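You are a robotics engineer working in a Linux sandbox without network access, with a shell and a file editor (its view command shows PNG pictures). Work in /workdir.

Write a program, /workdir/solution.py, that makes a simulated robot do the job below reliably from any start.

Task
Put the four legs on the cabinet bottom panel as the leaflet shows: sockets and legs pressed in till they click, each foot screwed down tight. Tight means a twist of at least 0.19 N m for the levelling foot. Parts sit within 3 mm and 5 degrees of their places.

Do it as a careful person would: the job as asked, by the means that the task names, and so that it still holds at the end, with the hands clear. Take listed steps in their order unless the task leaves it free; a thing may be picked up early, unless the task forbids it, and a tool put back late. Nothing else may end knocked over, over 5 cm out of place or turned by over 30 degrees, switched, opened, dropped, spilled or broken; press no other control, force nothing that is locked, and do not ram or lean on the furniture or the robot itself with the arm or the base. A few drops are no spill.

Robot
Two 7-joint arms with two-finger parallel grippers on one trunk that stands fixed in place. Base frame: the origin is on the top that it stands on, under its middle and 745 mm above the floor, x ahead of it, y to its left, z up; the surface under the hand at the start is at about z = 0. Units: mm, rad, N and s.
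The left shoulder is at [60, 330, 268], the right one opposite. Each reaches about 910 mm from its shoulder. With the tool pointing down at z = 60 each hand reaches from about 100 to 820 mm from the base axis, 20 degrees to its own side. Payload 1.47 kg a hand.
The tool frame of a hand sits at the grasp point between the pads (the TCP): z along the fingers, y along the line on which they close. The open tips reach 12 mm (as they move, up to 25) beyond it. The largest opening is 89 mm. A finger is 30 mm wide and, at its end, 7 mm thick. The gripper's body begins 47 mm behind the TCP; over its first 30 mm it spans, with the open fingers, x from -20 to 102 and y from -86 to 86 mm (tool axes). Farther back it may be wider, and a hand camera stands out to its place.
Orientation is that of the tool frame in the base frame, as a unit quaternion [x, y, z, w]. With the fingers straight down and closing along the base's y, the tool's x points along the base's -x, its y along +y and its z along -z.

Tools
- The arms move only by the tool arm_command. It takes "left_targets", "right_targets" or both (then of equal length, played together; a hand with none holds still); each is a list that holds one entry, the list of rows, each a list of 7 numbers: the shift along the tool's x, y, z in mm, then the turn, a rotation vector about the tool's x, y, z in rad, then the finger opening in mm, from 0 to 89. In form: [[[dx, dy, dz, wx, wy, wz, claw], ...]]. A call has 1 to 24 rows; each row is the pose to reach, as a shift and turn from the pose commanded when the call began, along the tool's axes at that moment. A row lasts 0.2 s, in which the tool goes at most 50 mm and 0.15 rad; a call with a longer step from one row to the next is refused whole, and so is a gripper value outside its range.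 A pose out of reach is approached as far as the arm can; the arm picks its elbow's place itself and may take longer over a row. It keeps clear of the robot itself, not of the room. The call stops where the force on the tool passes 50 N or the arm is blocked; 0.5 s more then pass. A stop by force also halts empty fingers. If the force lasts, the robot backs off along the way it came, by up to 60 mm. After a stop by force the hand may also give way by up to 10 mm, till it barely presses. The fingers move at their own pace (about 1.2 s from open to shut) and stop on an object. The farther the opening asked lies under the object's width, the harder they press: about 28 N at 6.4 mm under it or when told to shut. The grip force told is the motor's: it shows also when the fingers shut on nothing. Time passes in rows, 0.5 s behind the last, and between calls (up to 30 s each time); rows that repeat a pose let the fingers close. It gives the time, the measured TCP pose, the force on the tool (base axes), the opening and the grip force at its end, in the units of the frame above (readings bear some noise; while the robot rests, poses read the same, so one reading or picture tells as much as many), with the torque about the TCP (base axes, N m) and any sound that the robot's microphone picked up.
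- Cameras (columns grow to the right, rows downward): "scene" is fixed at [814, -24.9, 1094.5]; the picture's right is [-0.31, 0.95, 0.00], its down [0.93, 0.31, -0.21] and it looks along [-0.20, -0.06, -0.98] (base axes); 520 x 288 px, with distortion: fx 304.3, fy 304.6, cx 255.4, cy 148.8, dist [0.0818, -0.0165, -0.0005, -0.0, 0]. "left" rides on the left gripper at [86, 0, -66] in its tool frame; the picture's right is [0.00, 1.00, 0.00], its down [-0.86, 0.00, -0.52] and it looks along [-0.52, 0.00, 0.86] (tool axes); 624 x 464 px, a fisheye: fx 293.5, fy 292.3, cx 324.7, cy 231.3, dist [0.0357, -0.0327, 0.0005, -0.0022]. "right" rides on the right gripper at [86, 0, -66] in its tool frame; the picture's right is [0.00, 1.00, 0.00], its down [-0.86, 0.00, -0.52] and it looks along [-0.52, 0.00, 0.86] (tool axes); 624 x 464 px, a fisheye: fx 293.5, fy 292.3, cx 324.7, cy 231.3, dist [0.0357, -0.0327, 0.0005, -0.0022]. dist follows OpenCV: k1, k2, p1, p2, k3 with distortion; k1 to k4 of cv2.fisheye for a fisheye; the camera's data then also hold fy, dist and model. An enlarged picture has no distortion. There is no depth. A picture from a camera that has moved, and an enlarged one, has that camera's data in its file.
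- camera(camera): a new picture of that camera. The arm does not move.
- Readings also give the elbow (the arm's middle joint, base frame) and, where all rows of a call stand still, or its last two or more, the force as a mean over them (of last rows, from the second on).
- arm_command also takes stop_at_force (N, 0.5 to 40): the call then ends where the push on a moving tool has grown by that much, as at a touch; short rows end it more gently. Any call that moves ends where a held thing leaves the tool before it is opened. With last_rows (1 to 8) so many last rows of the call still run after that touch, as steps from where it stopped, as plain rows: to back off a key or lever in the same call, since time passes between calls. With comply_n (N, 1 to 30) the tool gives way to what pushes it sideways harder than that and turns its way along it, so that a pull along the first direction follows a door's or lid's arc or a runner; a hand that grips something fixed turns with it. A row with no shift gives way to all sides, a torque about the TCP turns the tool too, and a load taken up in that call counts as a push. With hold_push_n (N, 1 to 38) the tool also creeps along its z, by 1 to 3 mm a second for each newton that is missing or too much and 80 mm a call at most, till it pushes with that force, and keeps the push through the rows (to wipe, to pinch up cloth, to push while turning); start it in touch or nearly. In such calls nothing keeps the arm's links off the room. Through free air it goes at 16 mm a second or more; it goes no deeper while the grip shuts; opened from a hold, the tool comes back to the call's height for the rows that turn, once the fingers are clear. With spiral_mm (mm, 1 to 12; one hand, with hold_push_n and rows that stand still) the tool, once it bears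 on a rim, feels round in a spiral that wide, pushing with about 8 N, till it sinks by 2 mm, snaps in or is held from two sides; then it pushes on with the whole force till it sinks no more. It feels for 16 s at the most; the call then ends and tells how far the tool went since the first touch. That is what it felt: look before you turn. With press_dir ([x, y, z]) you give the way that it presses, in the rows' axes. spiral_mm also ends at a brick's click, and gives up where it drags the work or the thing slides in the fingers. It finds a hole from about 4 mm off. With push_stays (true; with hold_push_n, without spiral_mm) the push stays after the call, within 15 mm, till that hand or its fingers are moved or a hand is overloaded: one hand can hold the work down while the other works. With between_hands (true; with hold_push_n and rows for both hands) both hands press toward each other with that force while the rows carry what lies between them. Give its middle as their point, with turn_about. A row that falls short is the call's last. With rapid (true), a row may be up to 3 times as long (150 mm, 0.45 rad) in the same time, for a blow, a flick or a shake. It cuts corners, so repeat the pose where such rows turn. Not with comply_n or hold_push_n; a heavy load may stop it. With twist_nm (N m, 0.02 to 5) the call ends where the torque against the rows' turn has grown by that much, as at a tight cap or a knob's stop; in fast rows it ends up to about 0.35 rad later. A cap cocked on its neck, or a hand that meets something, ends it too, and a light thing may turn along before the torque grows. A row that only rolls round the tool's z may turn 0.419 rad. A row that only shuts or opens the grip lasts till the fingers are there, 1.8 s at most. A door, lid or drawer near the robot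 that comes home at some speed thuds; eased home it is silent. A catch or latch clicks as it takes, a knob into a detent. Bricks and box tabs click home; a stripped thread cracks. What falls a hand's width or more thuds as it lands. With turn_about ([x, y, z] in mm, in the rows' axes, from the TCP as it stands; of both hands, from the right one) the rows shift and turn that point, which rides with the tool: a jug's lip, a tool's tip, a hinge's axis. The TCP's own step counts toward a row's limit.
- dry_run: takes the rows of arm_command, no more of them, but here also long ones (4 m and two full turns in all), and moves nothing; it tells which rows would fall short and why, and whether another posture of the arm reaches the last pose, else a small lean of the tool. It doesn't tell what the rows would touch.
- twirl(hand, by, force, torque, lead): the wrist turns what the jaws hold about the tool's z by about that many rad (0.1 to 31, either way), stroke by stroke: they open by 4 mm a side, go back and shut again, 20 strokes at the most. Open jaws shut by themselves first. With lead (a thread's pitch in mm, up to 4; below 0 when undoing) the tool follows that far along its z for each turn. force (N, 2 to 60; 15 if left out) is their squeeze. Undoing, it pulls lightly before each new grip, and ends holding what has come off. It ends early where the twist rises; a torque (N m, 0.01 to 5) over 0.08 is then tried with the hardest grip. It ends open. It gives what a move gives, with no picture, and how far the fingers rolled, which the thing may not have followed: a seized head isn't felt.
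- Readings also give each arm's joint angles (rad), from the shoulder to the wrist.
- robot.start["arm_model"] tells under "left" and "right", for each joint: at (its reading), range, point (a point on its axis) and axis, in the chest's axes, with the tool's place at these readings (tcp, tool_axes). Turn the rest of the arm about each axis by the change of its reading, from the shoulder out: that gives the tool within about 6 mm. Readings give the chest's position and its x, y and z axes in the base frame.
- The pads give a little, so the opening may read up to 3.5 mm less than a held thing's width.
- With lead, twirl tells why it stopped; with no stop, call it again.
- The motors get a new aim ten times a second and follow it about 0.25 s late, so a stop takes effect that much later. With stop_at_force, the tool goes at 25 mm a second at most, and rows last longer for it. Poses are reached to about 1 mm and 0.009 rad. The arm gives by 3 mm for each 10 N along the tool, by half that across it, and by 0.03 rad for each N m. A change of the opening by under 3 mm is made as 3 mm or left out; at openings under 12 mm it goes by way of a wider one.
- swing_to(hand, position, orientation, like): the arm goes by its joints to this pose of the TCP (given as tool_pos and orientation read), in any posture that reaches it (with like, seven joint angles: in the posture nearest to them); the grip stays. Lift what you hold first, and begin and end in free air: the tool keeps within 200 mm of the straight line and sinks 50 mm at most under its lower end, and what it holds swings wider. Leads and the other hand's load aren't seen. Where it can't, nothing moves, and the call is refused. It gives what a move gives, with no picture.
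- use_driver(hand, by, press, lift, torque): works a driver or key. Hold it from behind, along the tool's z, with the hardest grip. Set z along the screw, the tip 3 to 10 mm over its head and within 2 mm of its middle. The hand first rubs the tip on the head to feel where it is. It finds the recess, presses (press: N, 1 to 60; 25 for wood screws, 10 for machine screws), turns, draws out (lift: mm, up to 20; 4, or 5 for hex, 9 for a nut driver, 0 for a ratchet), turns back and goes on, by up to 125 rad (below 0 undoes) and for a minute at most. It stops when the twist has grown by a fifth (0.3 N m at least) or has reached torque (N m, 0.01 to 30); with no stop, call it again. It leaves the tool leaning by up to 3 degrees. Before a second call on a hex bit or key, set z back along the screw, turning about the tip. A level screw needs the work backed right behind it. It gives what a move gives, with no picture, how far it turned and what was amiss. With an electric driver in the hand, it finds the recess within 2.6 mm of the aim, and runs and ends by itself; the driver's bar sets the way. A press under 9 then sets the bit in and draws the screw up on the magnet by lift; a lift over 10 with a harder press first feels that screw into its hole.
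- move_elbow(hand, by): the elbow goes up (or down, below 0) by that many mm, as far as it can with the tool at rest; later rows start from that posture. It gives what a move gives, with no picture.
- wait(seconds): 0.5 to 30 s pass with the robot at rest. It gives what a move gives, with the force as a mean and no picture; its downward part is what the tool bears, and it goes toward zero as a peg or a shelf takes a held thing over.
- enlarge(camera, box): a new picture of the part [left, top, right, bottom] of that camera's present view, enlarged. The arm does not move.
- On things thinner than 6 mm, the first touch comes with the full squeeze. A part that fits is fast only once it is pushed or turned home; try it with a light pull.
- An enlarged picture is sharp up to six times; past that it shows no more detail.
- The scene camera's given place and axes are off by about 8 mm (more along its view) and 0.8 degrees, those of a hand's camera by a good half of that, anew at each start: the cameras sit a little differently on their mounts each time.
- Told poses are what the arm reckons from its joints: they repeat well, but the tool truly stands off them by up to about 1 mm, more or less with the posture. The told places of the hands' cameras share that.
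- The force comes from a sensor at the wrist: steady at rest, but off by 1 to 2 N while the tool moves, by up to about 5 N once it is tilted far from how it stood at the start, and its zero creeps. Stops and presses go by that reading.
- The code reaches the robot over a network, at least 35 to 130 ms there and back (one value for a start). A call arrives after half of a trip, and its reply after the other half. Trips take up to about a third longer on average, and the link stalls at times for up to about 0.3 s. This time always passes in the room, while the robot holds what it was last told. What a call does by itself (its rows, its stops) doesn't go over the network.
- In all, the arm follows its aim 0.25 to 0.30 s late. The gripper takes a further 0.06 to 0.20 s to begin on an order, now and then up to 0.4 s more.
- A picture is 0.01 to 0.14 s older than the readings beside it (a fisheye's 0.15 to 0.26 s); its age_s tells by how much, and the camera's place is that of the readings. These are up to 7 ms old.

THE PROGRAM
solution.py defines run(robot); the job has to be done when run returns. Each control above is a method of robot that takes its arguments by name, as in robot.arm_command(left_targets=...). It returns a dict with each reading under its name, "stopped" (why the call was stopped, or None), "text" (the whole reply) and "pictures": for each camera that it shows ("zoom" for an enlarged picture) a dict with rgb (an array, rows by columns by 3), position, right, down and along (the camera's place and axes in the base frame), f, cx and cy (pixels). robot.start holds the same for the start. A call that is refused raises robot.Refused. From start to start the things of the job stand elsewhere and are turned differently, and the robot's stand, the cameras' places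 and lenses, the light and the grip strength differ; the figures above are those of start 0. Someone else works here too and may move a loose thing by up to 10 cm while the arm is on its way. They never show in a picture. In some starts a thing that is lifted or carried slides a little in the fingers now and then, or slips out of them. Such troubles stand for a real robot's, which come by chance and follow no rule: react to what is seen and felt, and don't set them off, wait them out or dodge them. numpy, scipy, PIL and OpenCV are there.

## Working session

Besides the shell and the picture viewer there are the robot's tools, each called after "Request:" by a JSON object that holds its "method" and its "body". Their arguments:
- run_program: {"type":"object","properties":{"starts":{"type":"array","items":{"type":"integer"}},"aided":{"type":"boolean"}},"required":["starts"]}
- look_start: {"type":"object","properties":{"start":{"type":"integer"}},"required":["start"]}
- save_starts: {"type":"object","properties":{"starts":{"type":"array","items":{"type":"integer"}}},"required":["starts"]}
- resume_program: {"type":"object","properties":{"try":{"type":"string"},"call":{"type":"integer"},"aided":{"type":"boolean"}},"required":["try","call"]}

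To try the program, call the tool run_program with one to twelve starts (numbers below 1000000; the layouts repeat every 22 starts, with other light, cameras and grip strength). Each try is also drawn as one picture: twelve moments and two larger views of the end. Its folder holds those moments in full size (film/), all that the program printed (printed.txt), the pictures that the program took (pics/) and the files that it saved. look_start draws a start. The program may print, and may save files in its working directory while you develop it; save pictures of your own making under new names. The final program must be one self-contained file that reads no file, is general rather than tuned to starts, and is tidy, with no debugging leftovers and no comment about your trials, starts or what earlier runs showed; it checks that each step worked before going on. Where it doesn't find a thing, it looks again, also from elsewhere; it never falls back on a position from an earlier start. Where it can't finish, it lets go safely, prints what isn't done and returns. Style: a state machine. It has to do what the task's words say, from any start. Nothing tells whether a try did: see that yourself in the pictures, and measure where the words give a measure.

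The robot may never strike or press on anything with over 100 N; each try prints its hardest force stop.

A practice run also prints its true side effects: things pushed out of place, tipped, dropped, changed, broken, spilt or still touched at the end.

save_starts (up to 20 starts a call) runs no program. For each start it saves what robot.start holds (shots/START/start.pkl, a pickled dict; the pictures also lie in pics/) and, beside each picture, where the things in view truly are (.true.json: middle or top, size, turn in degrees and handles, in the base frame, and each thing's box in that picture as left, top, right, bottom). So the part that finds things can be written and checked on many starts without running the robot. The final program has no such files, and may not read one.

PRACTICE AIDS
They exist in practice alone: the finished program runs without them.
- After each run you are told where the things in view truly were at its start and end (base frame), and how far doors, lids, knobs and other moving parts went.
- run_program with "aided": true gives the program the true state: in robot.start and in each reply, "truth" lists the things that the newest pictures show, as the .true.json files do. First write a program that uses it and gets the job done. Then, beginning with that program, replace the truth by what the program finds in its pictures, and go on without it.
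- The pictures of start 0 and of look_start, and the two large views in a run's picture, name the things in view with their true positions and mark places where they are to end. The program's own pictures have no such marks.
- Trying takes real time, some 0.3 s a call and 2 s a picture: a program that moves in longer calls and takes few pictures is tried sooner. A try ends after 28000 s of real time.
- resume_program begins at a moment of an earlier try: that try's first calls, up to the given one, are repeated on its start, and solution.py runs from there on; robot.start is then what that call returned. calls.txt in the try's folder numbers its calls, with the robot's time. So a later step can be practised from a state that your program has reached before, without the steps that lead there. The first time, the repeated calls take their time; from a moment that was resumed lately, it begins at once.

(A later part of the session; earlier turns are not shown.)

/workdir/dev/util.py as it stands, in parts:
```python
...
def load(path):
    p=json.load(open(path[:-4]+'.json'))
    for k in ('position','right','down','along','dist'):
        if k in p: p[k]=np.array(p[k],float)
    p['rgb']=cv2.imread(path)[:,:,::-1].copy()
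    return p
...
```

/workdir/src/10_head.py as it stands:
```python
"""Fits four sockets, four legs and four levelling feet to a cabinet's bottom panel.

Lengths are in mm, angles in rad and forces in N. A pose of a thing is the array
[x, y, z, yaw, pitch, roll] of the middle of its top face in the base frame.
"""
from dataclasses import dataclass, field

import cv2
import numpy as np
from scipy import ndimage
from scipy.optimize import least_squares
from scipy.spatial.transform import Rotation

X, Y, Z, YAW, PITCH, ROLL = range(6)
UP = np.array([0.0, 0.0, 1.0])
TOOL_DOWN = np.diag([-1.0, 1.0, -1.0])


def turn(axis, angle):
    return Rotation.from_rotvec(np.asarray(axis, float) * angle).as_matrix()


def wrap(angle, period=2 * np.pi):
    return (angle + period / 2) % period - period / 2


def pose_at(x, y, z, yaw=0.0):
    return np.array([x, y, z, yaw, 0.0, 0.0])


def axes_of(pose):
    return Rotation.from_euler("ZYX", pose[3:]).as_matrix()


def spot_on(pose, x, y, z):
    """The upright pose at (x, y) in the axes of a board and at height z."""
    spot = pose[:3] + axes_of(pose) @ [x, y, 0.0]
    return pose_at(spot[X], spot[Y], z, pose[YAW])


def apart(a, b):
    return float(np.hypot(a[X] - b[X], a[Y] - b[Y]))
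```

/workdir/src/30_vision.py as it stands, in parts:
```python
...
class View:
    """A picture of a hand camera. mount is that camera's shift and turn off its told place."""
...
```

View /tmp/m.png

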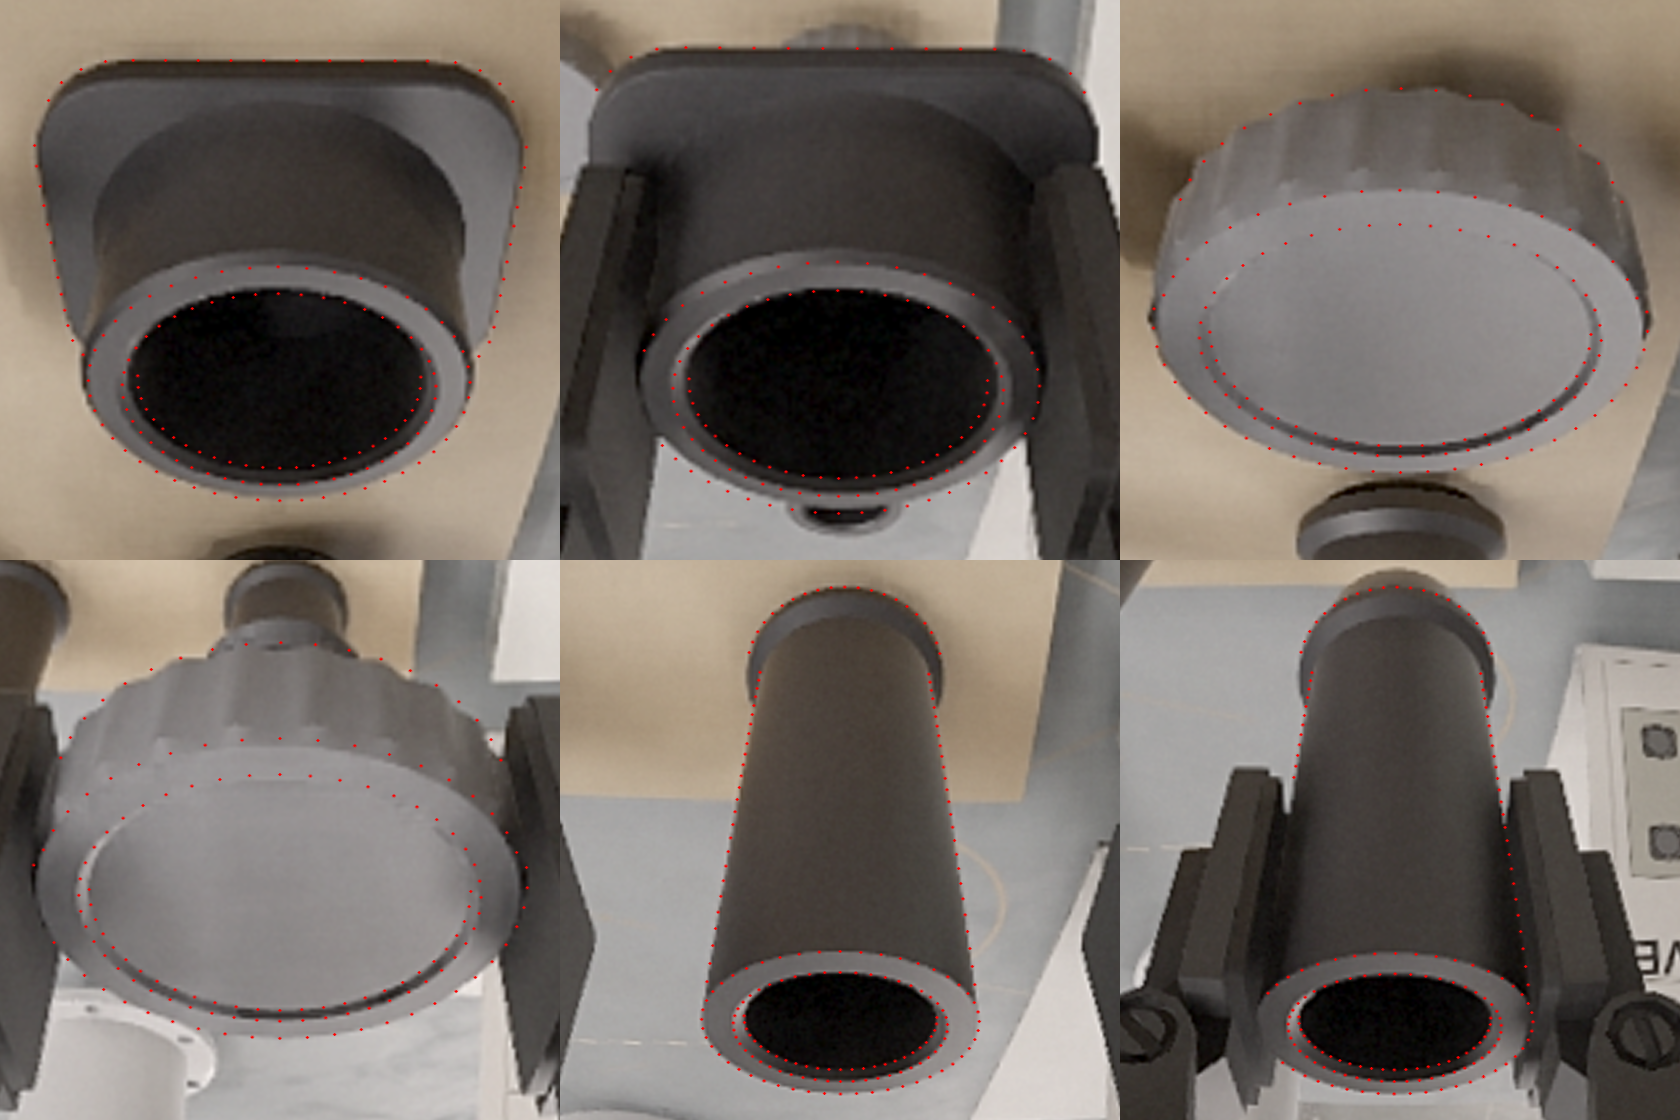

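```bash
cd /workdir; cat > /tmp/t3.py <<'E'
import pickle,json,numpy as np
for n in range(22):
    s=pickle.load(open(f'shots/{n}/start.pkl','rb'))
    t=json.load(open(f'shots/{n}/pics/000_scene.true.json')) if __import__('os').path.exists(f'shots/{n}/pics/000_scene.true.json') else None
    t=t if isinstance(t,list) else t.get('things',t)
    g=lambda k:[(x['centre'][:2],x['yaw']) for x in t if k in x['name']]
    print(n,s['left_tool_pos'],s['left_joint angles'][6],s['right_tool_pos'],s['right_joint angles'][6],g('panel'),g('leaflet'),[x['yaw'] for x in t if 'socket' in x['name'] or 'foot' in x['name'] or 'cabinet leg' in x['name']])
print(s.keys())
E
python3 /tmp/t3.py; grep -h "stopped\|heard\|snap\|pop" runs/009_start2/printed.txt runs/010_start2/printed.txt | cut -c1-400 | head -20; sed -n '/^def run/,$p' runs/010_start2/solution.py
```

```text
0 [449.0, 111.9, 250.3] -2.634 [424.1, -282.0, 322.6] -2.403 [([485.0, -75.0], 90.0)] [([182.0, -45.0], 93.0)] [93.0, 93.0, 93.0, 93.0, 93.0, 93.0, 90.0, 90.0, 90.0, 90.0, 90.0, 90.0]
1 [389.4, 43.5, 322.4] -2.442 [469.2, -469.2, 295.4] 2.824 [([485.0, -175.0], 90.0)] [([190.0, -64.0], 92.0)] [93.0, 93.0, 93.0, 93.0, 93.0, 93.0, 93.0, 93.0, 93.0, 93.0, 93.0, 93.0]
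2 [438.7, 146.4, 281.3] -2.651 [407.0, -219.7, 255.3] -2.417 [([485.0, -75.0], 90.0)] [([201.0, -48.0], 85.0)] [90.0, 90.0, 90.0, 90.0, 90.0, 90.0, 90.0, 90.0, 90.0, 90.0, 90.0, 90.0]
3 [437.9, 149.8, 291.0] -2.532 [390.2, -249.2, 349.8] -2.426 [([485.0, -75.0], 90.0)] [([196.0, -58.0], 85.0)] [90.0, 90.0, 90.0, 90.0, 90.0, 90.0, 90.0, 90.0, 90.0, 90.0, 90.0, 90.0]
4 [377.7, 102.1, 337.9] -2.489 [333.1, -204.6, 350.3] -2.423 [([485.0, -75.0], 90.0)] [([192.0, -38.0], 87.0)] [90.0, 90.0, 90.0, 90.0, 90.0, 90.0, 91.0, 91.0, 91.0, 91.0, 91.0, 91.0]
5 [437.6, 149.7, 252.4] -2.658 [377.6, -267.0, 308.4] -2.419 [([485.0, -75.0], 90.0)] [([189.0, -37.0], 91.0)] [90.0, 90.0, 90.0, 90.0, 90.0, 90.0, 87.0, 87.0, 87.0, 87.0, 87.0, 87.0]
6 [382.5, 84.3, 311.0] -2.464 [404.9, -224.2, 316.1] -2.419 [([485.0, -75.0], 90.0)] [([193.0, -24.0], 81.0)] [96.0, 96.0, 96.0, 96.0, 96.0, 96.0, 87.0, 87.0, 87.0, 87.0, 87.0, 87.0]
7 [448.5, 113.4, 273.9] -2.63 [416.8, -201.1, 288.4] -2.419 [([485.0, -75.0], 90.0)] [([182.0, -46.0], 92.0)] [91.0, 91.0, 91.0, 91.0, 91.0, 91.0, 89.0, 89.0, 89.0, 89.0, 89.0, 89.0]
8 [506.3, 68.6, 349.7] -2.566 [455.4, -407.6, 291.3] 2.951 [([485.0, -175.0], 90.0)] [([196.0, -52.0], 89.0)] [84.0, 84.0, 84.0, 84.0, 84.0, 84.0, 86.0, 86.0, 86.0, 86.0, 86.0, 86.0]
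9 [375.3, 111.3, 341.0] -2.417 [418.2, -198.4, 282.3] -2.419 [([485.0, -75.0], 90.0)] [([183.0, -50.0], 87.0)] [90.0, 90.0, 90.0, 90.0, 90.0, 90.0, 89.0, 89.0, 89.0, 89.0, 89.0, 89.0]
10 [450.3, 107.0, 265.2] -2.627 [395.1, -241.0, 313.8] -2.417 [([485.0, -75.0], 90.0)] [([186.0, -41.0], 95.0)] [90.0, 90.0, 90.0, 90.0, 90.0, 90.0, 90.0, 90.0, 90.0, 90.0, 90.0, 90.0]
11 [423.7, 185.8, 310.3] -2.532 [419.9, -194.7, 294.2] -2.424 [([485.0, 25.0], 90.0)] [([190.0, -16.0], 80.0)] [90.0, 90.0, 90.0, 90.0, 90.0, 90.0, 85.0, 85.0, 85.0, 85.0, 85.0, 85.0]
12 [440.6, 140.8, 282.6] -2.646 [388.7, -250.9, 335.1] -2.433 [([485.0, -75.0], 90.0)] [([233.0, -185.0], 91.0)] [90.0, 90.0, 90.0, 90.0, 90.0, 90.0, 86.0, 86.0, 86.0, 86.0, 86.0, 86.0]
13 [355.5, 164.5, 345.6] -2.477 [436.4, -155.5, 253.5] -2.463 [([485.0, 25.0], 90.0)] [([196.0, -67.0], 92.0)] [84.0, 84.0, 84.0, 84.0, 84.0, 84.0, 86.0, 86.0, 86.0, 86.0, 86.0, 86.0]
14 [389.6, 44.5, 312.2] -2.445 [427.2, -364.5, 253.2] -2.653 [([485.0, -125.0], 90.0)] [([179.0, -33.0], 87.0)] [90.0, 90.0, 90.0, 90.0, 90.0, 90.0, 89.0, 89.0, 89.0, 89.0, 89.0, 89.0]
15 [381.5, 89.0, 308.8] -2.456 [406.2, -284.5, 276.3] -2.377 [([485.0, -75.0], 90.0)] [([191.0, -63.0], 89.0)] [89.0, 89.0, 89.0, 89.0, 89.0, 89.0, 90.0, 90.0, 90.0, 90.0, 90.0, 90.0]
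16 [376.4, 107.1, 311.2] -2.487 [385.4, -256.2, 308.7] -2.421 [([485.0, -75.0], 90.0)] [([187.0, -38.0], 94.0)] [90.0, 90.0, 90.0, 90.0, 90.0, 90.0, 89.0, 89.0, 89.0, 89.0, 89.0, 89.0]
17 [377.2, 103.2, 323.9] -2.489 [445.2, -290.6, 275.8] -2.663 [([485.0, -75.0], 90.0)] [([226.0, -202.0], 92.0)] [90.0, 90.0, 90.0, 90.0, 90.0, 90.0, 89.0, 89.0, 89.0, 89.0, 89.0, 89.0]
18 [473.8, 250.9, 241.8] -2.639 [360.1, -152.6, 318.6] -2.41 [([485.0, 25.0], 90.0)] [([183.0, -32.0], 89.0)] [90.0, 90.0, 90.0, 90.0, 90.0, 90.0, 92.0, 92.0, 92.0, 92.0, 92.0, 92.0]
19 [386.4, 64.8, 290.4] -2.44 [398.4, -233.4, 294.3] -2.409 [([485.0, -125.0], 90.0)] [([191.0, -52.0], 87.0)] [88.0, 88.0, 88.0, 88.0, 88.0, 88.0, 91.0, 91.0, 91.0, 91.0, 91.0, 91.0]
20 [358.7, 158.1, 327.7] -2.47 [433.6, -161.8, 294.4] -2.423 [([485.0, 25.0], 90.0)] [([192.0, -27.0], 92.0)] [91.0, 91.0, 91.0, 91.0, 91.0, 91.0, 85.0, 85.0, 85.0, 85.0, 85.0, 85.0]
21 [455.0, 85.1, 251.6] -2.588 [468.9, -313.2, 269.8] -2.73 [([485.0, -75.0], 90.0)] [([180.0, -43.0], 85.0)] [90.0, 90.0, 90.0, 90.0, 90.0, 90.0, 90.0, 90.0, 90.0, 90.0, 90.0, 90.0]
dict_keys(['stopped', 'text', 'time_s', 'left_tool_pos', 'left_orientation', 'left_force', 'left_wrist_torque', 'left_finger_gap', 'left_gripper_force', 'left_joint angles', 'left_elbow', 'right_tool_pos', 'right_orientation', 'right_force', 'right_wrist_torque', 'right_finger_gap', 'right_gripper_force', 'right_joint angles', 'right_elbow', 'chest position', 'chest axes', 'pictures', 'arm_model'])
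touch 34.1 [565.1, 94.6, 57.0] F [-0.2, -0.3, -0.2] T [-0.02, -0.08, -0.01] gap 42.8 26.8 stopped in row 10 (left hand): the force on the tool changed by as much as was asked; the commanded pose now lies on the row's line, as far along as the tool got ["stopped in row 10 (left hand): the force on the tool changed by as much as was asked; the commanded pose now lies on the row's line, as far along 
spiral 38.3 [564.7, 94.2, 47.3] F [-0.8, -0.1, -0.2] T [0.2, -0.08, 0.04] gap 42.8 27.3 stopped in row 4 (left hand): it sank and bears again, or is held from two sides; the commanded pose is now the measured one ['the left tool went since the first touch: [-0.4, -0.2, -9.0]', 'heard: snap', 'stopped in row 4 (left hand): it sank and bears again, or is held from two sides; the commanded pose is no
touch 62.7 [564.5, 95.1, 103.9] F [0.6, -0.9, 0.7] T [0.03, -0.1, -0.01] gap 34.7 26.3 stopped in row 14 (left hand): the force on the tool changed by as much as was asked; the commanded pose now lies on the row's line, as far along as the tool got ["stopped in row 14 (left hand): the force on the tool changed by as much as was asked; the commanded pose now lies on the row's line, as far along as 
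push 65.7 [565.3, 94.2, 101.9] F [-8.3, 2.9, 20.4] T [0.21, 0.24, -0.01] gap 34.7 26.4 None ['heard: snap']
touch 87.2 [566.1, 94.3, 159.5] F [-0.3, 0.0, 0.4] T [0.05, -0.04, -0.01] gap 55.8 27.3 stopped in row 12 (left hand): the force on the tool changed by as much as was asked; the commanded pose now lies on the row's line, as far along as the tool got ["stopped in row 12 (left hand): the force on the tool changed by as much as was asked; the commanded pose now lies on the row's line, as far along as
twirl 94.2 [565.8, 94.4, 157.2] F [-1.0, -0.2, -0.1] T [-0.06, 0.14, -0.01] gap 55.8 27.5 it has come off its thread and is still held ['heard: pop', 'fingers rolled: 3.665', 'strokes: 2', 'stopped: it has come off its thread and is still held']
def run(robot):
    b=Bot(robot); h='left'
    RL=Rz(np.pi)@DOWN
    T=(565.7,94.3)
    p=robot.camera(camera='right')['pictures']['right']
    def tr(name,z=145):
        r=zoom(robot,'right',p,[*T,z],60)
        print('   TRUE',[(t['centre'],t['yaw'],t['tilt'],t['foot_top_z']) for t in r['truth'] if t['name']==name and np.hypot(t['centre'][0]-T[0],t['centre'][1]-T[1])<40])
    def pick(xy,z):
        mv(b,h,[*xy,220],RL,claw=76)
        r=mv(b,h,[*xy,z],RL,step=25); brief(r,h,'down')
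        r=b.go(h,[*xy,z],RL,claw=0); brief(r,h,'grip')
        r=b.go(h,[*xy,z+40],RL,step=15); brief(r,h,'lift')
        b.go(h,[*xy,220],RL)
        b.go(h,[*T,220],RL)
    r=b.go(h,b.pose(h)[0],claw=76); brief(r,h,'open')
    mv(b,h,[*T,230],RL)
    b.go('right',b.pose('right')[0]+[0,0,90]); p=robot.camera(camera='right')['pictures']['right']
    pick((485,229),49)
    r=mv(b,h,[*T,180],RL,step=25); tr('levelling foot')
    r=b.go(h,[*T,140],RL,step=2,stop_at_force=4); brief(r,h,'touch'); tr('levelling foot')
    for i in range(7):
        t=time.time()
        r=b.upd(robot.twirl(hand=h,by=6.3,force=15,torque=0.25,lead=3)); brief(r,h,'twirl'); print(r['left_orientation'],r['left_joint angles'],time.time()-t)
        tr('levelling foot')
        if r['stopped']: break
    b.sync(h)
    b.go(h,b.pose(h)[0]+[0,0,80],claw=76)
    tr('levelling foot')
```

```bash
cd /workdir; cat > src/40_arm.py <<'E'
# ---------------------------------------------------------------- moving

MOST_ROWS = 22
FINGER_REACH = 24.0   # of half open fingers beyond the TCP


class Setback(Exception):
    """A move ended before it got there."""


def facing(yaw=0.0):
    """The tool's axes with the fingers down and the camera on the side away from the robot."""
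    return turn(UP, np.pi + yaw) @ TOOL_DOWN


class Arm:
    """One arm with its gripper and camera. It keeps its own idea of where the boards lie."""

    def __init__(self, robot, name):
        self.robot, self.name = robot, name
        self.side = 1 if name == "left" else -1
        self.mount = np.zeros(6)
        self.panel = self.holder = None
        self.claw = 89.0
        self.sounds = []
        self.note(robot.start)

    def note(self, reply):
        self.position = np.array(reply[f"{self.name}_tool_pos"], float)
        self.axes = Rotation.from_quat(reply[f"{self.name}_orientation"]).as_matrix()
        self.force = np.array(reply[f"{self.name}_force"], float)
        self.twist = reply[f"{self.name}_wrist_torque"][Z]
        self.gap = reply[f"{self.name}_finger_gap"]
        self.wrist = -self.side * reply[f"{self.name}_joint angles"][6]
        self.sounds += re.findall("snap|click|pop|thud|crack", str(reply.get("heard")))

    def look(self):
        return View(self.robot.camera(camera=self.name)["pictures"][self.name], self.mount, self.gap)

    def play(self, steps, **options):
        """Runs rows of shifts and turns, and tells why they ended early, if they did."""
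        rows = [[*map(float, step), float(self.claw)] for step in steps]
        reply = self.robot.arm_command(**{f"{self.name}_targets": [rows]}, **options)
        self.note(reply)
        return reply["stopped"]

    def stand(self, rows=2, **options):
        return self.play(np.zeros((rows, 6)), **options)

    def set_claw(self, opening):
        self.claw = opening
        self.stand()

    def turn_to(self, axes):
        return Rotation.from_matrix(self.axes.T @ axes).as_rotvec()

    def move(self, position, axes=None, step=40.0, rest=1, **options):
        shift = self.axes.T @ (position - self.position)
        twist = np.zeros(3) if axes is None else self.turn_to(axes)
        twist[np.abs(twist) < 0.0055] = 0.0
        count = int(np.clip(np.ceil(max(np.linalg.norm(shift) / step, np.linalg.norm(twist) / 0.12)), 1, MOST_ROWS))
        shares = np.minimum(np.arange(1, count + rest + 1) / count, 1.0)
        return self.play(np.outer(shares, np.r_[shift, twist]), **options)

    def go(self, position, axes=None, within=3.0, step=40.0):
        """Moves in a straight line and corrects till the tool is there."""
        position = np.array(position[:3], float)
        axes = self.axes if axes is None else axes
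        for _ in range(5):
            miss = np.abs(position - self.position)
            if miss[:2].max() <= within and miss[Z] <= within + 0.5 \
                    and np.abs(self.turn_to(axes)).max() < 0.004 + 0.005 * within:
                return
            if stopped := self.move(position, axes, step):
                raise Setback(stopped)
        if np.linalg.norm(position - self.position) > within + 2:
            raise Setback(f"the {self.name} hand doesn't reach {position.round()}")

    def at_height(self, z):
        return np.array([self.position[X], self.position[Y], z])

    def rise(self, z, step=40.0):
        if self.position[Z] < z - 3 and (stopped := self.move(self.at_height(z), step=step, rest=0)):
            raise Setback(stopped)

    def travel(self, spot, z, axes, over):
        """Goes to height z above a spot, and crosses over at no less than the height over."""
        if apart(self.position, spot) > 15:
            self.rise(over)
            self.go([spot[X], spot[Y], max(z, over)], axes, within=12.0)
        self.go([spot[X], spot[Y], z], axes)

    def lower(self, z, force, step=4.0):
        """Goes straight down to z, and tells whether it touched something on the way."""
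        return bool(self.move(self.at_height(z), step=step, rest=0, stop_at_force=force))

    def roll(self, angle, step=0.4, **options):
        count = int(np.ceil(abs(angle) / step))
        return self.play(np.outer(np.arange(1, count + 1) / count, [0, 0, 0, 0, 0, angle]), **options)

    def wind(self, wrist):
        """Rolls the tool about its own axis till the wrist joint stands at this angle."""
        if abs(wrist - self.wrist) > 0.05 and (stopped := self.roll(wrist - self.wrist)):
            raise Setback(stopped)

    def face(self, yaw=0.0):
        """Rolls the tool to a yaw, the way round that keeps the wrist joint off its limits."""
        wanted = self.axes.T @ facing(yaw)[:, 0]
        self.wind(wrap(self.wrist + np.arctan2(wanted[Y], wanted[X])))


E
sed -i 's/^from dataclasses import dataclass, field/import re\nfrom collections import Counter\nfrom dataclasses import dataclass\nfrom enum import Enum, auto/' src/10_head.py
cat > src/50_job.py <<'E'
# ---------------------------------------------------------------- the job

@dataclass(frozen=True, eq=False)
class Kind:
    name: str
    shape: Shape
    length: float
    width: float        # between the fingers
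    slot_x: float       # where its two slots lie along a holder
    stored_top: float   # the height of its top in a holder
    fitted_top: float   # and on the panel
    grip_rise: float    # of the TCP over its top
    seat: Shape         # what takes it
    seat_top: float
    aim_z: float        # of the TCP, so that the camera sees the seat past it


SOCKETS = Kind("socket", SOCKET, 39.0, 42.8, 95.0, 50.0, 46.0, 3.0, HOLE_PAIR, PANEL_TOP, 130.0)
LEGS = Kind("leg", LEG, 105.0, 34.7, -95.0, 111.0, 131.0, -11.0, SOCKET, 46.0, 240.0)
FEET = Kind("foot", FOOT, 42.5, 55.3, 0.0, 48.5, 150.25, 0.5, LEG, 131.0, 215.0)

OPEN = 76.0
LOOKOUT_Z, CLEAR_Z = 300.0, 200.0
HOLDER_Y = 350.0                   # from the panel's middle
THREAD, THREAD_PITCH = 9.0, 3.0
TIGHT = 0.3                        # N m
SWEEP = 2.35                       # of the wrist joint either way


@dataclass
class Task:
    kind: Kind
    arm: Arm
    end: int   # of the panel: 1 is the far one, -1 the near one
    done: bool = False

    def __str__(self):
        return f"the {'far' if self.end > 0 else 'near'} {self.arm.name} {self.kind.name}"

    def spot(self, z):
        return spot_on(self.arm.panel, self.end * CORNER_X, self.arm.side * CORNER_Y, z)


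@dataclass
class Hold:
    """Where a part's top lies in the tool's frame, and its axes there."""
    offset: np.ndarray
    axes: np.ndarray

    @classmethod
    def of(cls, arm, pose):
        return cls(arm.axes.T @ (pose[:3] - arm.position), arm.axes.T @ axes_of(pose))

    def pose(self, arm):
        angles = Rotation.from_matrix(arm.axes @ self.axes).as_euler("ZYX")
        return np.r_[arm.position + arm.axes @ self.offset, angles]

    def tool_for(self, pose):
        axes = axes_of(pose) @ self.axes.T
        return pose[:3] - axes @ self.offset, axes


class State(Enum):
    CALIBRATE = auto()
    PLAN = auto()
    FIND = auto()
    GRIP = auto()
    AIM = auto()
    PRESS_SOCKET = auto()
    PRESS_LEG = auto()
    SET_FOOT = auto()
    SCREW = auto()
    TIGHTEN = auto()
    VERIFY = auto()
    RECOVER = auto()
    GIVE_UP = auto()
    PARK = auto()
    END = auto()


class Job:
    """The state machine. Each state is the method of that name, and returns the next state."""

    def __init__(self, robot):
        self.robot = robot
        self.arms = [Arm(robot, name) for name in ("left", "right")]
        self.tasks = [Task(kind, arm, end) for kind in (SOCKETS, LEGS, FEET) for arm in self.arms for end in (1, -1)]
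        self.task = self.tasks[0]
        self.part = self.seat = self.hold = None
        self.visits = Counter()

    @property
    def arm(self):
        return self.task.arm

    @property
    def kind(self):
        return self.task.kind

    def run(self):
        state = State.CALIBRATE
        while state is not State.END:
            self.visits[str(self.task), state] += 1
            if self.visits[str(self.task), state] > 4 and state is not State.PARK:
                state = State.GIVE_UP
            try:
                state = getattr(self, state.name.lower())()
            except Setback as setback:
                print(f"At {self.task}: {setback}")
                state = State.END if state in (State.PARK, State.GIVE_UP) else State.RECOVER

    # -------- finding the boards

    def seek(self, arm, shape, half, top, ys):
        for y in ys:
            arm.travel([485.0, y], LOOKOUT_Z, facing(), LOOKOUT_Z)
            for match in find_boards(arm.look(), shape, half, top):
                if match.share > 0.68 and abs(match.pose[Y] - y) < 200:
                    return match.pose
        raise Setback("a board isn't to be seen")

    def seek_panel(self, arm):
        y = -75.0 if arm.panel is None else arm.panel[Y]
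        arm.panel = self.seek(arm, PANEL, PANEL_HALF, PANEL_TOP, y + arm.side * np.array([60.0, 150.0, -40.0]))

    def seek_holder(self, arm):
        ys = arm.panel[Y] + arm.side * (HOLDER_Y + np.array([0.0, 90.0, -90.0]))
        arm.holder = self.seek(arm, HOLDER, HOLDER_HALF, HOLDER_TOP, ys)

    def stand_by(self, arm):
        y = -75.0 if arm.panel is None else arm.panel[Y]
        arm.travel([485.0, y + arm.side * HOLDER_Y], LOOKOUT_Z, facing(), LOOKOUT_Z)

    def calibrate(self):
        for arm in self.arms:
            arm.face()
            self.stand_by(arm)
        for arm in self.arms:
            if arm.mount.any():
                continue
            self.seek_panel(arm)
            views = []
            for z in (200.0, 130.0):
                arm.travel(spot_on(arm.panel, 0.0, arm.side * (300 - z), z), z, facing(), CLEAR_Z)
                views.append(arm.look())
            arm.travel(spot_on(arm.panel, 0.0, arm.side * CORNER_Y, 0.0), 260.0, facing(), 260.0)
            for wrist in SWEEP * np.array([-1, -1 / 3, 1 / 3, 1]):
                arm.wind(wrist)
                arm.stand()
                views.append(arm.look())
            arm.face()
            result = calibrate(views, arm.panel)
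            if result is None:
                return State.CALIBRATE
            arm.mount, arm.panel = result
            self.stand_by(arm)
        return State.PLAN

    def plan(self):
        waiting = [task for task in self.tasks if not task.done]
        if not waiting:
            return State.PARK
        if waiting[0].arm is not self.arm:
            self.stand_by(self.arm)
        self.task = waiting[0]
        return State.FIND

    # -------- fetching a part

    def find(self):
        arm, kind = self.arm, self.kind
        arm.claw = OPEN
        if arm.holder is None:
            self.seek_holder(arm)
        for slot_y in np.array([-1, 1]) * arm.side * self.task.end * SLOT_Y:
            guess = spot_on(arm.holder, kind.slot_x, slot_y, kind.stored_top)
            arm.travel(guess, kind.stored_top + 75, facing(guess[YAW]), CLEAR_Z)
            match = locate(arm.look(), kind.shape, guess, 7, (X, Y, YAW) if kind is SOCKETS else (X, Y))
            if match.share > 0.45:
                self.part = match.pose
                return State.GRIP
        arm.holder = None
        return State.FIND

    def grip(self):
        arm, kind, part = self.arm, self.kind, self.part
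        arm.go(part[:3] + (FINGER_REACH + 10) * UP, facing(part[YAW]), within=0.7)
        if arm.lower(part[Z] + kind.grip_rise, 6):
            raise Setback("the fingers met something")
        arm.go(part[:3] + kind.grip_rise * UP, within=0.7)
        match = locate(arm.look(), kind.shape, part, 5)
        if match.share < 0.35 or apart(match.pose, part) > 3:
            raise Setback("it has gone")
        arm.set_claw(0.0)
        if abs(arm.gap - kind.width) > 3:
            raise Setback("the grip failed")
        self.hold = Hold.of(arm, part)
        self.hold.offset[Y] = 0.0
        arm.look()
        arm.rise(arm.position[Z] + 30, step=10)
        return State.AIM

    def aim(self):
        arm, kind = self.arm, self.kind
        guess = self.task.spot(kind.seat_top)
        arm.travel(guess, kind.aim_z, facing(guess[YAW]), max(kind.aim_z, 170.0))
        view = arm.look()
        match = locate(view, kind.seat, guess, 7, (X, Y, YAW) if kind is SOCKETS else (X, Y))
        if match.share < 0.45:
            self.seek_panel(arm)
            return State.AIM
        self.seat = match.pose
        arm.panel[:2] += (match.pose - guess)[:2]
        above = self.seat + np.r_[(kind.length + 7) * UP, 0, 0, 0]
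        arm.go(*self.hold.tool_for(above), within=0.6)
        arm.look()
        arm.sounds.clear()
        return {SOCKETS: State.PRESS_SOCKET, LEGS: State.PRESS_LEG, FEET: State.SET_FOOT}[kind]

    # -------- fitting it

    def over_home(self):
        """How far the held part's top stands above where it is to end."""
        return self.hold.pose(self.arm)[Z] - self.kind.fitted_top

    def let_go(self):
        self.arm.set_claw(self.kind.width + 20)
        self.hold = None

    def press_socket(self):
        arm = self.arm
        if not arm.lower(arm.position[Z] - self.over_home() - 2, 4, step=2):
            raise Setback("nothing takes it")
        arm.stand(8, hold_push_n=30, spiral_mm=3)
        if "snap" not in arm.sounds:
            raise Setback("it didn't click")
        self.let_go()
        return State.VERIFY

    def press_leg(self):
        arm = self.arm
        if not arm.lower(arm.position[Z] - self.over_home() - 2, 4, step=2):
            raise Setback("nothing takes it")
        if self.over_home() > 10:
            arm.stand(8, hold_push_n=22, spiral_mm=3)
        if "snap" not in arm.sounds:
            arm.stand(10, hold_push_n=23)
        if "snap" not in arm.sounds:
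            raise Setback("it didn't click")
        self.let_go()
        return State.VERIFY

    def set_foot(self):
        arm = self.arm
        if arm.lower(arm.position[Z] - self.over_home() + THREAD + 3, 2.5, step=1.5):
            raise Setback("its stud doesn't go in")
        arm.look()
        self.let_go()
        arm.rise(self.kind.fitted_top + THREAD + FINGER_REACH + 8)
        return State.SCREW

    def touch_knob(self, height):
        """Sets the finger tips on the knob from above, and tells the TCP's height there."""
        arm = self.arm
        arm.go([*self.seat[:2], height + 4.5], within=0.8)
        if not arm.lower(height - 3, 2, step=1):
            raise Setback("the knob isn't there")
        return arm.position[Z]

    def screw(self):
        arm = self.arm
        height = self.kind.fitted_top + THREAD + FINGER_REACH
        arm.claw = 38.0
        bottom = None
        for _ in range(12):
            arm.wind(-SWEEP)
            height = self.touch_knob(height)
            bottom = bottom or height - THREAD
            needed = (height - bottom) / THREAD_PITCH * 2 * np.pi / 0.85 + 0.3
            arm.roll(np.clip(needed, 0.8, 2 * SWEEP), hold_push_n=3.2)
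            height = arm.position[Z]
            arm.rise(height + 7, step=4)
            if needed < 2 * SWEEP:
                return State.TIGHTEN
        raise Setback("it doesn't go down")

    def tighten(self):
        arm, top = self.arm, self.kind.fitted_top
        arm.claw = 68.0
        arm.face(self.seat[YAW])
        knob = pose_at(*self.seat[:2], top)
        arm.go(knob[:3] + (FINGER_REACH + 6) * UP, facing(self.seat[YAW]), within=1.0)
        if arm.lower(top - 1, 3):
            raise Setback("the fingers met something")
        for _ in range(6):
            match = locate(arm.look(), FOOT, knob, 3)
            miss = arm.axes.T @ (match.pose[:3] - arm.position)
            if abs(miss[Y]) < 0.3 and abs(miss[X]) < 1.0:
                break
            arm.move(np.r_[match.pose[:2], arm.position[Z]])
        arm.set_claw(0.0)
        slack = arm.twist
        for _ in range(16):
            arm.roll(0.05)
            if arm.twist - slack > TIGHT:
                break
        else:
            raise Setback("it isn't tight")
        self.let_go()
        return State.VERIFY

    def verify(self):
        arm, kind = self.arm, self.kind
        arm.rise(kind.fitted_top + 60, step=25)
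        arm.face(self.seat[YAW])
        arm.travel(self.seat, kind.fitted_top + 75, facing(self.seat[YAW]), 0.0)
        match = locate(arm.look(), kind.shape, pose_at(*self.seat[:2], kind.fitted_top, self.seat[YAW]), 4)
        self.task.done = True
        return State.PLAN

    # -------- when things go wrong, and the end

    def recover(self):
        arm = self.arm
        if self.hold is not None and abs(arm.gap - self.kind.width) < 4:
            arm.rise(self.kind.aim_z, step=20)
            return State.AIM
        return State.GIVE_UP

    def give_up(self):
        print("Not done:", ", ".join(str(task) for task in self.tasks if not task.done))
        self.arm.look()
        self.arm.set_claw(OPEN)
        self.arm.rise(LOOKOUT_Z)
        self.arm.face()
        self.arm.look()
        return State.PARK

    def park(self):
        for arm in self.arms:
            self.stand_by(arm)
        return State.END


def run(robot):
    Job(robot).run()
E
cat > dev/dbg.py <<'E'


# ================= development logging (not part of the final program)
import pickle as _pickle
np.set_printoptions(precision=2, suppress=True, linewidth=250)
_D = dict(state='', task='', views=[], calls=0, truth={})
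_LOG = open('log.txt', 'w')
def _log(*a):
    print(*a, file=_LOG, flush=True)
def _tell(truth):
    out = []
    for t in truth or []:
        out.append((t['name'], t['centre'], t['yaw'], t['tilt']))
    return out
class _Robot:
    def __init__(s, r): s.r = r; s.start = r.start; s.Refused = r.Refused
    def __getattr__(s, n):
        f = getattr(s.r, n)
        def call(**k):
            r = f(**k); _D['calls'] += 1; _D['reply'] = r
            if n == 'arm_command':
                h = 'left' if 'left_targets' in k else 'right'; rows = k[h + '_targets'][0]
                o = {a: b for a, b in k.items() if 'targets' not in a}
                R = Rotation.from_quat(r[h + '_orientation']).as_matrix()
                _log(f"  #{_D['calls']} {r['time_s']} {h[0]} n{len(rows)} {np.array(rows[-1])} {o or ''} -> {r[h+'_tool_pos']} tilt{np.round(R[:2,2]*1000).astype(int)} F{r[h+'_force']} T{r[h+'_wrist_torque']} g{r[h+'_finger_gap']} j7 {r[h+'_joint angles'][6]:.2f}",
                     (r['stopped'] or '')[:110], 'HEARD ' + str(r['heard']) if r.get('heard') else '')
            elif r.get('heard'): _log('  HEARD', n, r['heard'])
            if r.get('heard') and r['heard'] != 'snap': print('heard', r['heard'], _D['state'], _D['task'], '#', _D['calls'])
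            return r
        return call
_look = Arm.look
def _lk(self):
    v = _look(self); r = _D['reply']; p = r['pictures'][self.name]
    import cv2 as _c
    n = len(_D['views'])
    job = _D['job']
    meta = dict(n=n, call=_D['calls'], state=_D['state'], task=_D['task'], arm=self.name, mount=self.mount.copy(), gap=self.gap, position=self.position, axes=self.axes,
                pic={k: p[k] for k in p if k != 'rgb'}, truth=_tell(r.get('truth')), hold=None if job.hold is None else (job.hold.offset.copy(), job.hold.axes.copy()),
                part=job.part, seat=job.seat, panel=None if self.panel is None else self.panel.copy(), holder=self.holder)
    _D['views'].append(meta)
    _pickle.dump(_D['views'], open('views.pkl', 'wb'))
    near = [t for t in meta['truth'] if np.hypot(t[1][0] - self.position[0], t[1][1] - self.position[1]) < 45]
    _log(f"  #{_D['calls']} look {n} {self.name}", near or '')
    return v
Arm.look = _lk
_locate = locate
def locate(view, shape, pose, span, free=(X, Y)):
    m = _locate(view, shape, pose, span, free)
    name = [k for k, v in globals().items() if v is shape]
    _log('     locate', name[:1], m.pose[:3], np.degrees(m.pose[3:]), 'moved', (m.pose - pose)[:3], 'share %.2f' % m.share)
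    return m
_fb = find_boards
def find_boards(*a):
    ms = _fb(*a); _log('     boards', [(m.pose[:4], round(m.share, 2)) for m in ms]); return ms
_cal = calibrate
def calibrate(*a):
    r = _cal(*a); _log('     calibrate', r and (r[0][:3], r[0][3:] * 1000, r[1])); return r
def _wrap_state(name):
    f = getattr(Job, name)
    def g(self):
        _D.update(state=name, task=str(self.task), job=self); _log(name.upper(), self.task)
        try: return f(self)
        except Setback as e:
            _log('SETBACK', e); print('  in', name, '#', _D['calls']); raise
    setattr(Job, name, g)
for _s in State:
    if _s is not State.END: _wrap_state(_s.name.lower())
_run = run
def run(robot):
    _run(_Robot(robot)); print('calls', _D['calls'], 'looks', len(_D['views']))
E
cat > dev/build.sh <<'E'
#!/bin/bash
cd /workdir
if [ "$1" = final ]; then cat src/*.py > solution.py; else cat src/*.py dev/dbg.py $1 > solution.py; fi
python3 -c "import ast;ast.parse(open('solution.py').read())" && python3 -m pyflakes solution.py 2>/dev/null | head
E
chmod +x dev/build.sh; dev/build.sh; python3 -c "
import sys; sys.path.insert(0,'/workdir'); import os; os.chdir('/tmp'); import solution"
```

```text
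(no output)
```

Request:
{"method": "run_program", "body": {"starts": [22,23,24,25], "aided": true}}

```text
start 22: the program crashed; ended at 333 s after 243 calls; force stops 0; side effects: none; picture: runs/032_start22/film.png
truly, at the start (base frame, mm): leg socket middle [590.0, -476.0, 31.0], turned 93.0 degrees; cabinet leg middle [400.0, -486.0, 59.0], turned 93.0 degrees; levelling foot middle [495.0, -481.0, 27.0], turned 93.0 degrees; leg socket middle [585.0, -384.0, 31.0], turned 93.0 degrees; cabinet leg middle [395.0, -394.0, 59.0], turned 93.0 degrees; levelling foot middle [490.0, -389.0, 27.0], turned 93.0 degrees; leg socket middle [580.0, 229.0, 31.0], turned 90.0 degrees; cabinet leg middle [390.0, 229.0, 59.0], turned 90.0 degrees; levelling foot middle [485.0, 229.0, 27.0], turned 90.0 degrees; leg socket middle [580.0, 321.0, 31.0], turned 90.0 degrees; cabinet leg middle [390.0, 321.0, 59.0], turned 90.0 degrees; levelling foot middle [485.0, 321.0, 27.0], turned 90.0 degrees; leg holder middle [485.0, 275.0, 11.0], turned 90.0 degrees; cabinet bottom panel middle [485.0, -75.0, 9.0], turned 90.0 degrees; cabinet base leaflet middle [182.0, -45.0, 133.0], turned 93.0 degrees; leg holder middle [492.0, -435.0, 11.0], turned 93.0 degrees
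truly, at the end (base frame, mm): leg socket middle [403.0, -240.0, 27.0], turned 91.0 degrees; cabinet leg middle [400.0, -486.0, 59.0], turned 93.0 degrees; levelling foot middle [495.0, -481.0, 27.0], turned 93.0 degrees; leg socket middle [563.0, -238.0, 27.0], turned 91.0 degrees; cabinet leg middle [563.0, -238.0, 79.0], turned 90.0 degrees; levelling foot middle [490.0, -389.0, 27.0], turned 93.0 degrees; leg socket middle [557.0, 102.0, 27.0], turned 91.0 degrees; cabinet leg middle [557.0, 102.0, 79.0], turned 90.0 degrees; levelling foot middle [485.0, 229.0, 27.0], turned 90.0 degrees; leg socket middle [397.0, 99.0, 27.0], turned 91.0 degrees; cabinet leg middle [397.0, 99.0, 79.0], turned 90.0 degrees; levelling foot middle [485.0, 321.0, 27.0], turned 90.0 degrees; leg holder middle [492.0, -435.0, 11.0], turned 93.0 degrees; leg holder middle [485.0, 275.0, 11.0], turned 90.0 degrees; cabinet bottom panel middle [480.0, -69.0, 9.0], turned 91.0 degrees; vice handle middle [256.0, -890.0, 32.0], turned to 0.0 degrees (shut 0.0, open 4900.0)
truly, parts that move: vice handle turns from 0 (shut) to 4900 (open) degrees: 0 at the start, 0 to 0 on the way, 0 at the end
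  in press_socket # 71
At the far left socket: it didn't click
  in press_socket # 103
At the near left socket: it didn't click
Traceback (most recent call last):
  File "solution.py", line 877, in run
    _run(_Robot(robot)); print('calls', _D['calls'], 'looks', len(_D['views']))
    ~~~~^^^^^^^^^^^^^^^
  File "solution.py", line 807, in run
    Job(robot).run()
    ~~~~~~~~~~~~~~^^
  File "solution.py", line 568, in run
    state = getattr(self, state.name.lower())()
  File "solution.py", line 869, in g
    try: return f(self)
                ~^^^^^^
  File "solution.py", line 652, in grip
    match = locate(arm.look(), kind.shape, part, 5)
                   ~~~~~~~~^^
  File "solution.py", line 845, in _lk
    pic={k: p[k] for k in p if k != 'rgb'}, truth=_tell(r.get('truth')), hold=None if job.hold is None else (job.hold.offset.copy(), job.hold.axes.copy()),
                                                  ~~~~~^^^^^^^^^^^^^^^^
  File "solution.py", line 820, in _tell
    out.append((t['name'], t['centre'], t['yaw'], t['tilt']))
                                        ~^^^^^^^
KeyError: 'yaw'

start 23: the program crashed; ended at 269 s after 219 calls; force stops 0; side effects: none; picture: runs/032_start23/film.png
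truly, at the start (base frame, mm): leg socket middle [590.0, -578.0, 31.0], turned 93.0 degrees; cabinet leg middle [400.0, -588.0, 59.0], turned 93.0 degrees; levelling foot middle [495.0, -583.0, 27.0], turned 93.0 degrees; leg socket middle [585.0, -486.0, 31.0], turned 93.0 degrees; cabinet leg middle [395.0, -496.0, 59.0], turned 93.0 degrees; levelling foot middle [490.0, -491.0, 27.0], turned 93.0 degrees; leg socket middle [579.0, 144.0, 31.0], turned 93.0 degrees; cabinet leg middle [389.0, 133.0, 59.0], turned 93.0 degrees; levelling foot middle [484.0, 138.0, 27.0], turned 93.0 degrees; leg socket middle [573.0, 236.0, 31.0], turned 93.0 degrees; cabinet leg middle [384.0, 225.0, 59.0], turned 93.0 degrees; levelling foot middle [479.0, 230.0, 27.0], turned 93.0 degrees; leg holder middle [481.0, 184.0, 11.0], turned 93.0 degrees; cabinet base leaflet middle [190.0, -64.0, 133.0], turned 92.0 degrees; cabinet bottom panel middle [485.0, -175.0, 9.0], turned 90.0 degrees; leg holder middle [492.0, -537.0, 11.0], turned 93.0 degrees
truly, at the end (base frame, mm): leg socket middle [404.0, -345.0, 27.0], turned 90.0 degrees; cabinet leg middle [400.0, -588.0, 59.0], turned 93.0 degrees; levelling foot middle [495.0, -583.0, 27.0], turned 93.0 degrees; leg socket middle [564.0, -345.0, 27.0], turned 90.0 degrees; cabinet leg middle [564.0, -345.0, 79.0], turned 90.0 degrees; levelling foot middle [490.0, -491.0, 27.0], turned 93.0 degrees; leg socket middle [564.0, -5.0, 27.0], turned 90.0 degrees; cabinet leg middle [564.0, -5.0, 79.0], turned 90.0 degrees; levelling foot middle [484.0, 138.0, 27.0], turned 93.0 degrees; leg socket middle [404.0, -5.0, 27.0], turned 90.0 degrees; cabinet leg middle [404.0, -5.0, 79.0], turned 90.0 degrees; levelling foot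 middle [479.0, 230.0, 27.0], turned 93.0 degrees; leg holder middle [492.0, -537.0, 11.0], turned 93.0 degrees; leg holder middle [481.0, 184.0, 11.0], turned 93.0 degrees; cabinet bottom panel middle [484.0, -175.0, 9.0], turned 90.0 degrees; vice handle middle [256.0, -990.0, 32.0], turned to 0.0 degrees (shut 0.0, open 4900.0)
truly, parts that move: vice handle turns from 0 (shut) to 4900 (open) degrees: 0 at the start, 0 to 0 on the way, 0 at the end
Traceback (most recent call last):
  File "solution.py", line 877, in run
    _run(_Robot(robot)); print('calls', _D['calls'], 'looks', len(_D['views']))
    ~~~~^^^^^^^^^^^^^^^
  File "solution.py", line 807, in run
    Job(robot).run()
    ~~~~~~~~~~~~~~^^
  File "solution.py", line 568, in run
    state = getattr(self, state.name.lower())()
  File "solution.py", line 869, in g
    try: return f(self)
                ~^^^^^^
  File "solution.py", line 652, in grip
    match = locate(arm.look(), kind.shape, part, 5)
                   ~~~~~~~~^^
  File "solution.py", line 845, in _lk
    pic={k: p[k] for k in p if k != 'rgb'}, truth=_tell(r.get('truth')), hold=None if job.hold is None else (job.hold.offset.copy(), job.hold.axes.copy()),
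                                                  ~~~~~^^^^^^^^^^^^^^^^
  File "solution.py", line 820, in _tell
    out.append((t['name'], t['centre'], t['yaw'], t['tilt']))
                                        ~^^^^^^^
KeyError: 'yaw'

start 24: the program ran to its end; ended at 305 s after 191 calls; force stops 0; side effects: none; picture: runs/032_start24/film.png
truly, at the start (base frame, mm): leg socket middle [580.0, -471.0, 31.0], turned 90.0 degrees; cabinet leg middle [390.0, -471.0, 59.0], turned 90.0 degrees; levelling foot middle [485.0, -471.0, 27.0], turned 90.0 degrees; leg socket middle [580.0, -379.0, 31.0], turned 90.0 degrees; cabinet leg middle [390.0, -379.0, 59.0], turned 90.0 degrees; levelling foot middle [485.0, -379.0, 27.0], turned 90.0 degrees; leg socket middle [580.0, 229.0, 31.0], turned 90.0 degrees; cabinet leg middle [390.0, 229.0, 59.0], turned 90.0 degrees; levelling foot middle [485.0, 229.0, 27.0], turned 90.0 degrees; leg socket middle [580.0, 321.0, 31.0], turned 90.0 degrees; cabinet leg middle [390.0, 321.0, 59.0], turned 90.0 degrees; levelling foot middle [485.0, 321.0, 27.0], turned 90.0 degrees; leg holder middle [485.0, 275.0, 11.0], turned 90.0 degrees; cabinet bottom panel middle [485.0, -75.0, 9.0], turned 90.0 degrees; leg holder middle [485.0, -425.0, 11.0], turned 90.0 degrees; cabinet base leaflet middle [201.0, -48.0, 133.0], turned 85.0 degrees
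truly, at the end (base frame, mm): leg socket middle [463.0, -220.0, 38.0], turned 94.0 degrees; cabinet leg middle [390.0, -471.0, 59.0], turned 90.0 degrees; levelling foot middle [485.0, -471.0, 27.0], turned 90.0 degrees; leg socket middle [625.0, -211.0, 27.0], turned 94.0 degrees; cabinet leg middle [390.0, -379.0, 59.0], turned 90.0 degrees; levelling foot middle [485.0, -379.0, 27.0], turned 90.0 degrees; leg socket middle [601.0, 128.0, 27.0], turned 94.0 degrees; cabinet leg middle [396.0, 232.0, 59.0], turned 94.0 degrees; levelling foot middle [491.0, 239.0, 27.0], turned 94.0 degrees; leg socket middle [442.0, 117.0, 27.0], turned 94.0 degrees; cabinet leg middle [390.0, 324.0, 59.0], turned 94.0 degrees; levelling foot middle [485.0, 331.0, 27.0], turned 94.0 degrees; leg holder middle [488.0, 285.0, 11.0], turned 94.0 degrees; leg holder middle [485.0, -425.0, 11.0], turned 90.0 degrees; cabinet bottom panel middle [534.0, -47.0, 9.0], turned 94.0 degrees
  in press_socket # 74
At the far left socket: it didn't click
  in press_socket # 127
At the far right socket: it didn't click
  in press_socket # 158
At the near right socket: it didn't click
heard thud aim the near right socket # 165
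  in press_socket # 177
At the near right socket: it didn't click
  in press_socket # 184
At the near right socket: it didn't click
Not done: the near right socket, the far left leg, the near left leg, the far right leg, the near right leg, the far left foot, the near left foot, the far right foot, the near right foot
calls 191 looks 52

start 25: the program ran to its end; ended at 251 s after 180 calls; force stops 0; side effects: none; picture: runs/032_start25/film.png
truly, at the start (base frame, mm): leg socket middle [580.0, -471.0, 31.0], turned 90.0 degrees; cabinet leg middle [390.0, -471.0, 59.0], turned 90.0 degrees; levelling foot middle [485.0, -471.0, 27.0], turned 90.0 degrees; leg socket middle [580.0, -379.0, 31.0], turned 90.0 degrees; cabinet leg middle [390.0, -379.0, 59.0], turned 90.0 degrees; levelling foot middle [485.0, -379.0, 27.0], turned 90.0 degrees; leg socket middle [580.0, 229.0, 31.0], turned 90.0 degrees; cabinet leg middle [390.0, 229.0, 59.0], turned 90.0 degrees; levelling foot middle [485.0, 229.0, 27.0], turned 90.0 degrees; leg socket middle [580.0, 321.0, 31.0], turned 90.0 degrees; cabinet leg middle [390.0, 321.0, 59.0], turned 90.0 degrees; levelling foot middle [485.0, 321.0, 27.0], turned 90.0 degrees; cabinet bottom panel middle [485.0, -75.0, 9.0], turned 90.0 degrees; cabinet base leaflet middle [196.0, -58.0, 133.0], turned 85.0 degrees; leg holder middle [485.0, 275.0, 11.0], turned 90.0 degrees; leg holder middle [485.0, -425.0, 11.0], turned 90.0 degrees
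truly, at the end (base frame, mm): leg socket middle [541.0, -8.0, 64.0], turned 103.0 degrees; cabinet leg middle [390.0, -471.0, 59.0], turned 90.0 degrees; levelling foot middle [485.0, -471.0, 27.0], turned 90.0 degrees; leg socket middle [600.0, -116.0, 36.0], turned 71.0 degrees; cabinet leg middle [390.0, -379.0, 59.0], turned 90.0 degrees; levelling foot middle [485.0, -379.0, 27.0], turned 90.0 degrees; leg socket middle [713.0, 204.0, 36.0], turned 71.0 degrees; cabinet leg middle [416.0, 257.0, 59.0], turned 108.0 degrees; levelling foot middle [508.0, 288.0, 29.0], turned 119.0 degrees; leg socket middle [565.0, 256.0, 65.0], turned 71.0 degrees; cabinet leg middle [387.0, 345.0, 59.0], turned 108.0 degrees; levelling foot middle [478.0, 375.0, 27.0], turned 108.0 degrees; leg holder middle [485.0, -425.0, 11.0], turned 90.0 degrees; leg holder middle [492.0, 332.0, 11.0], turned 108.0 degrees; cabinet bottom panel middle [580.0, 71.0, 33.0], turned 71.0 degrees
  in press_socket # 68
At the far left socket: it didn't click
  in press_socket # 146
At the near right socket: it didn't click
heard thud aim the near right socket # 155
  in aim # 156
At the near right socket: a board isn't to be seen
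  in aim # 166
At the near right socket: a board isn't to be seen
  in aim # 176
At the near right socket: a board isn't to be seen
Not done: the near right socket, the far left leg, the near left leg, the far right leg, the near right leg, the far left foot, the near left foot, the far right foot, the near right foot
calls 180 looks 55
```

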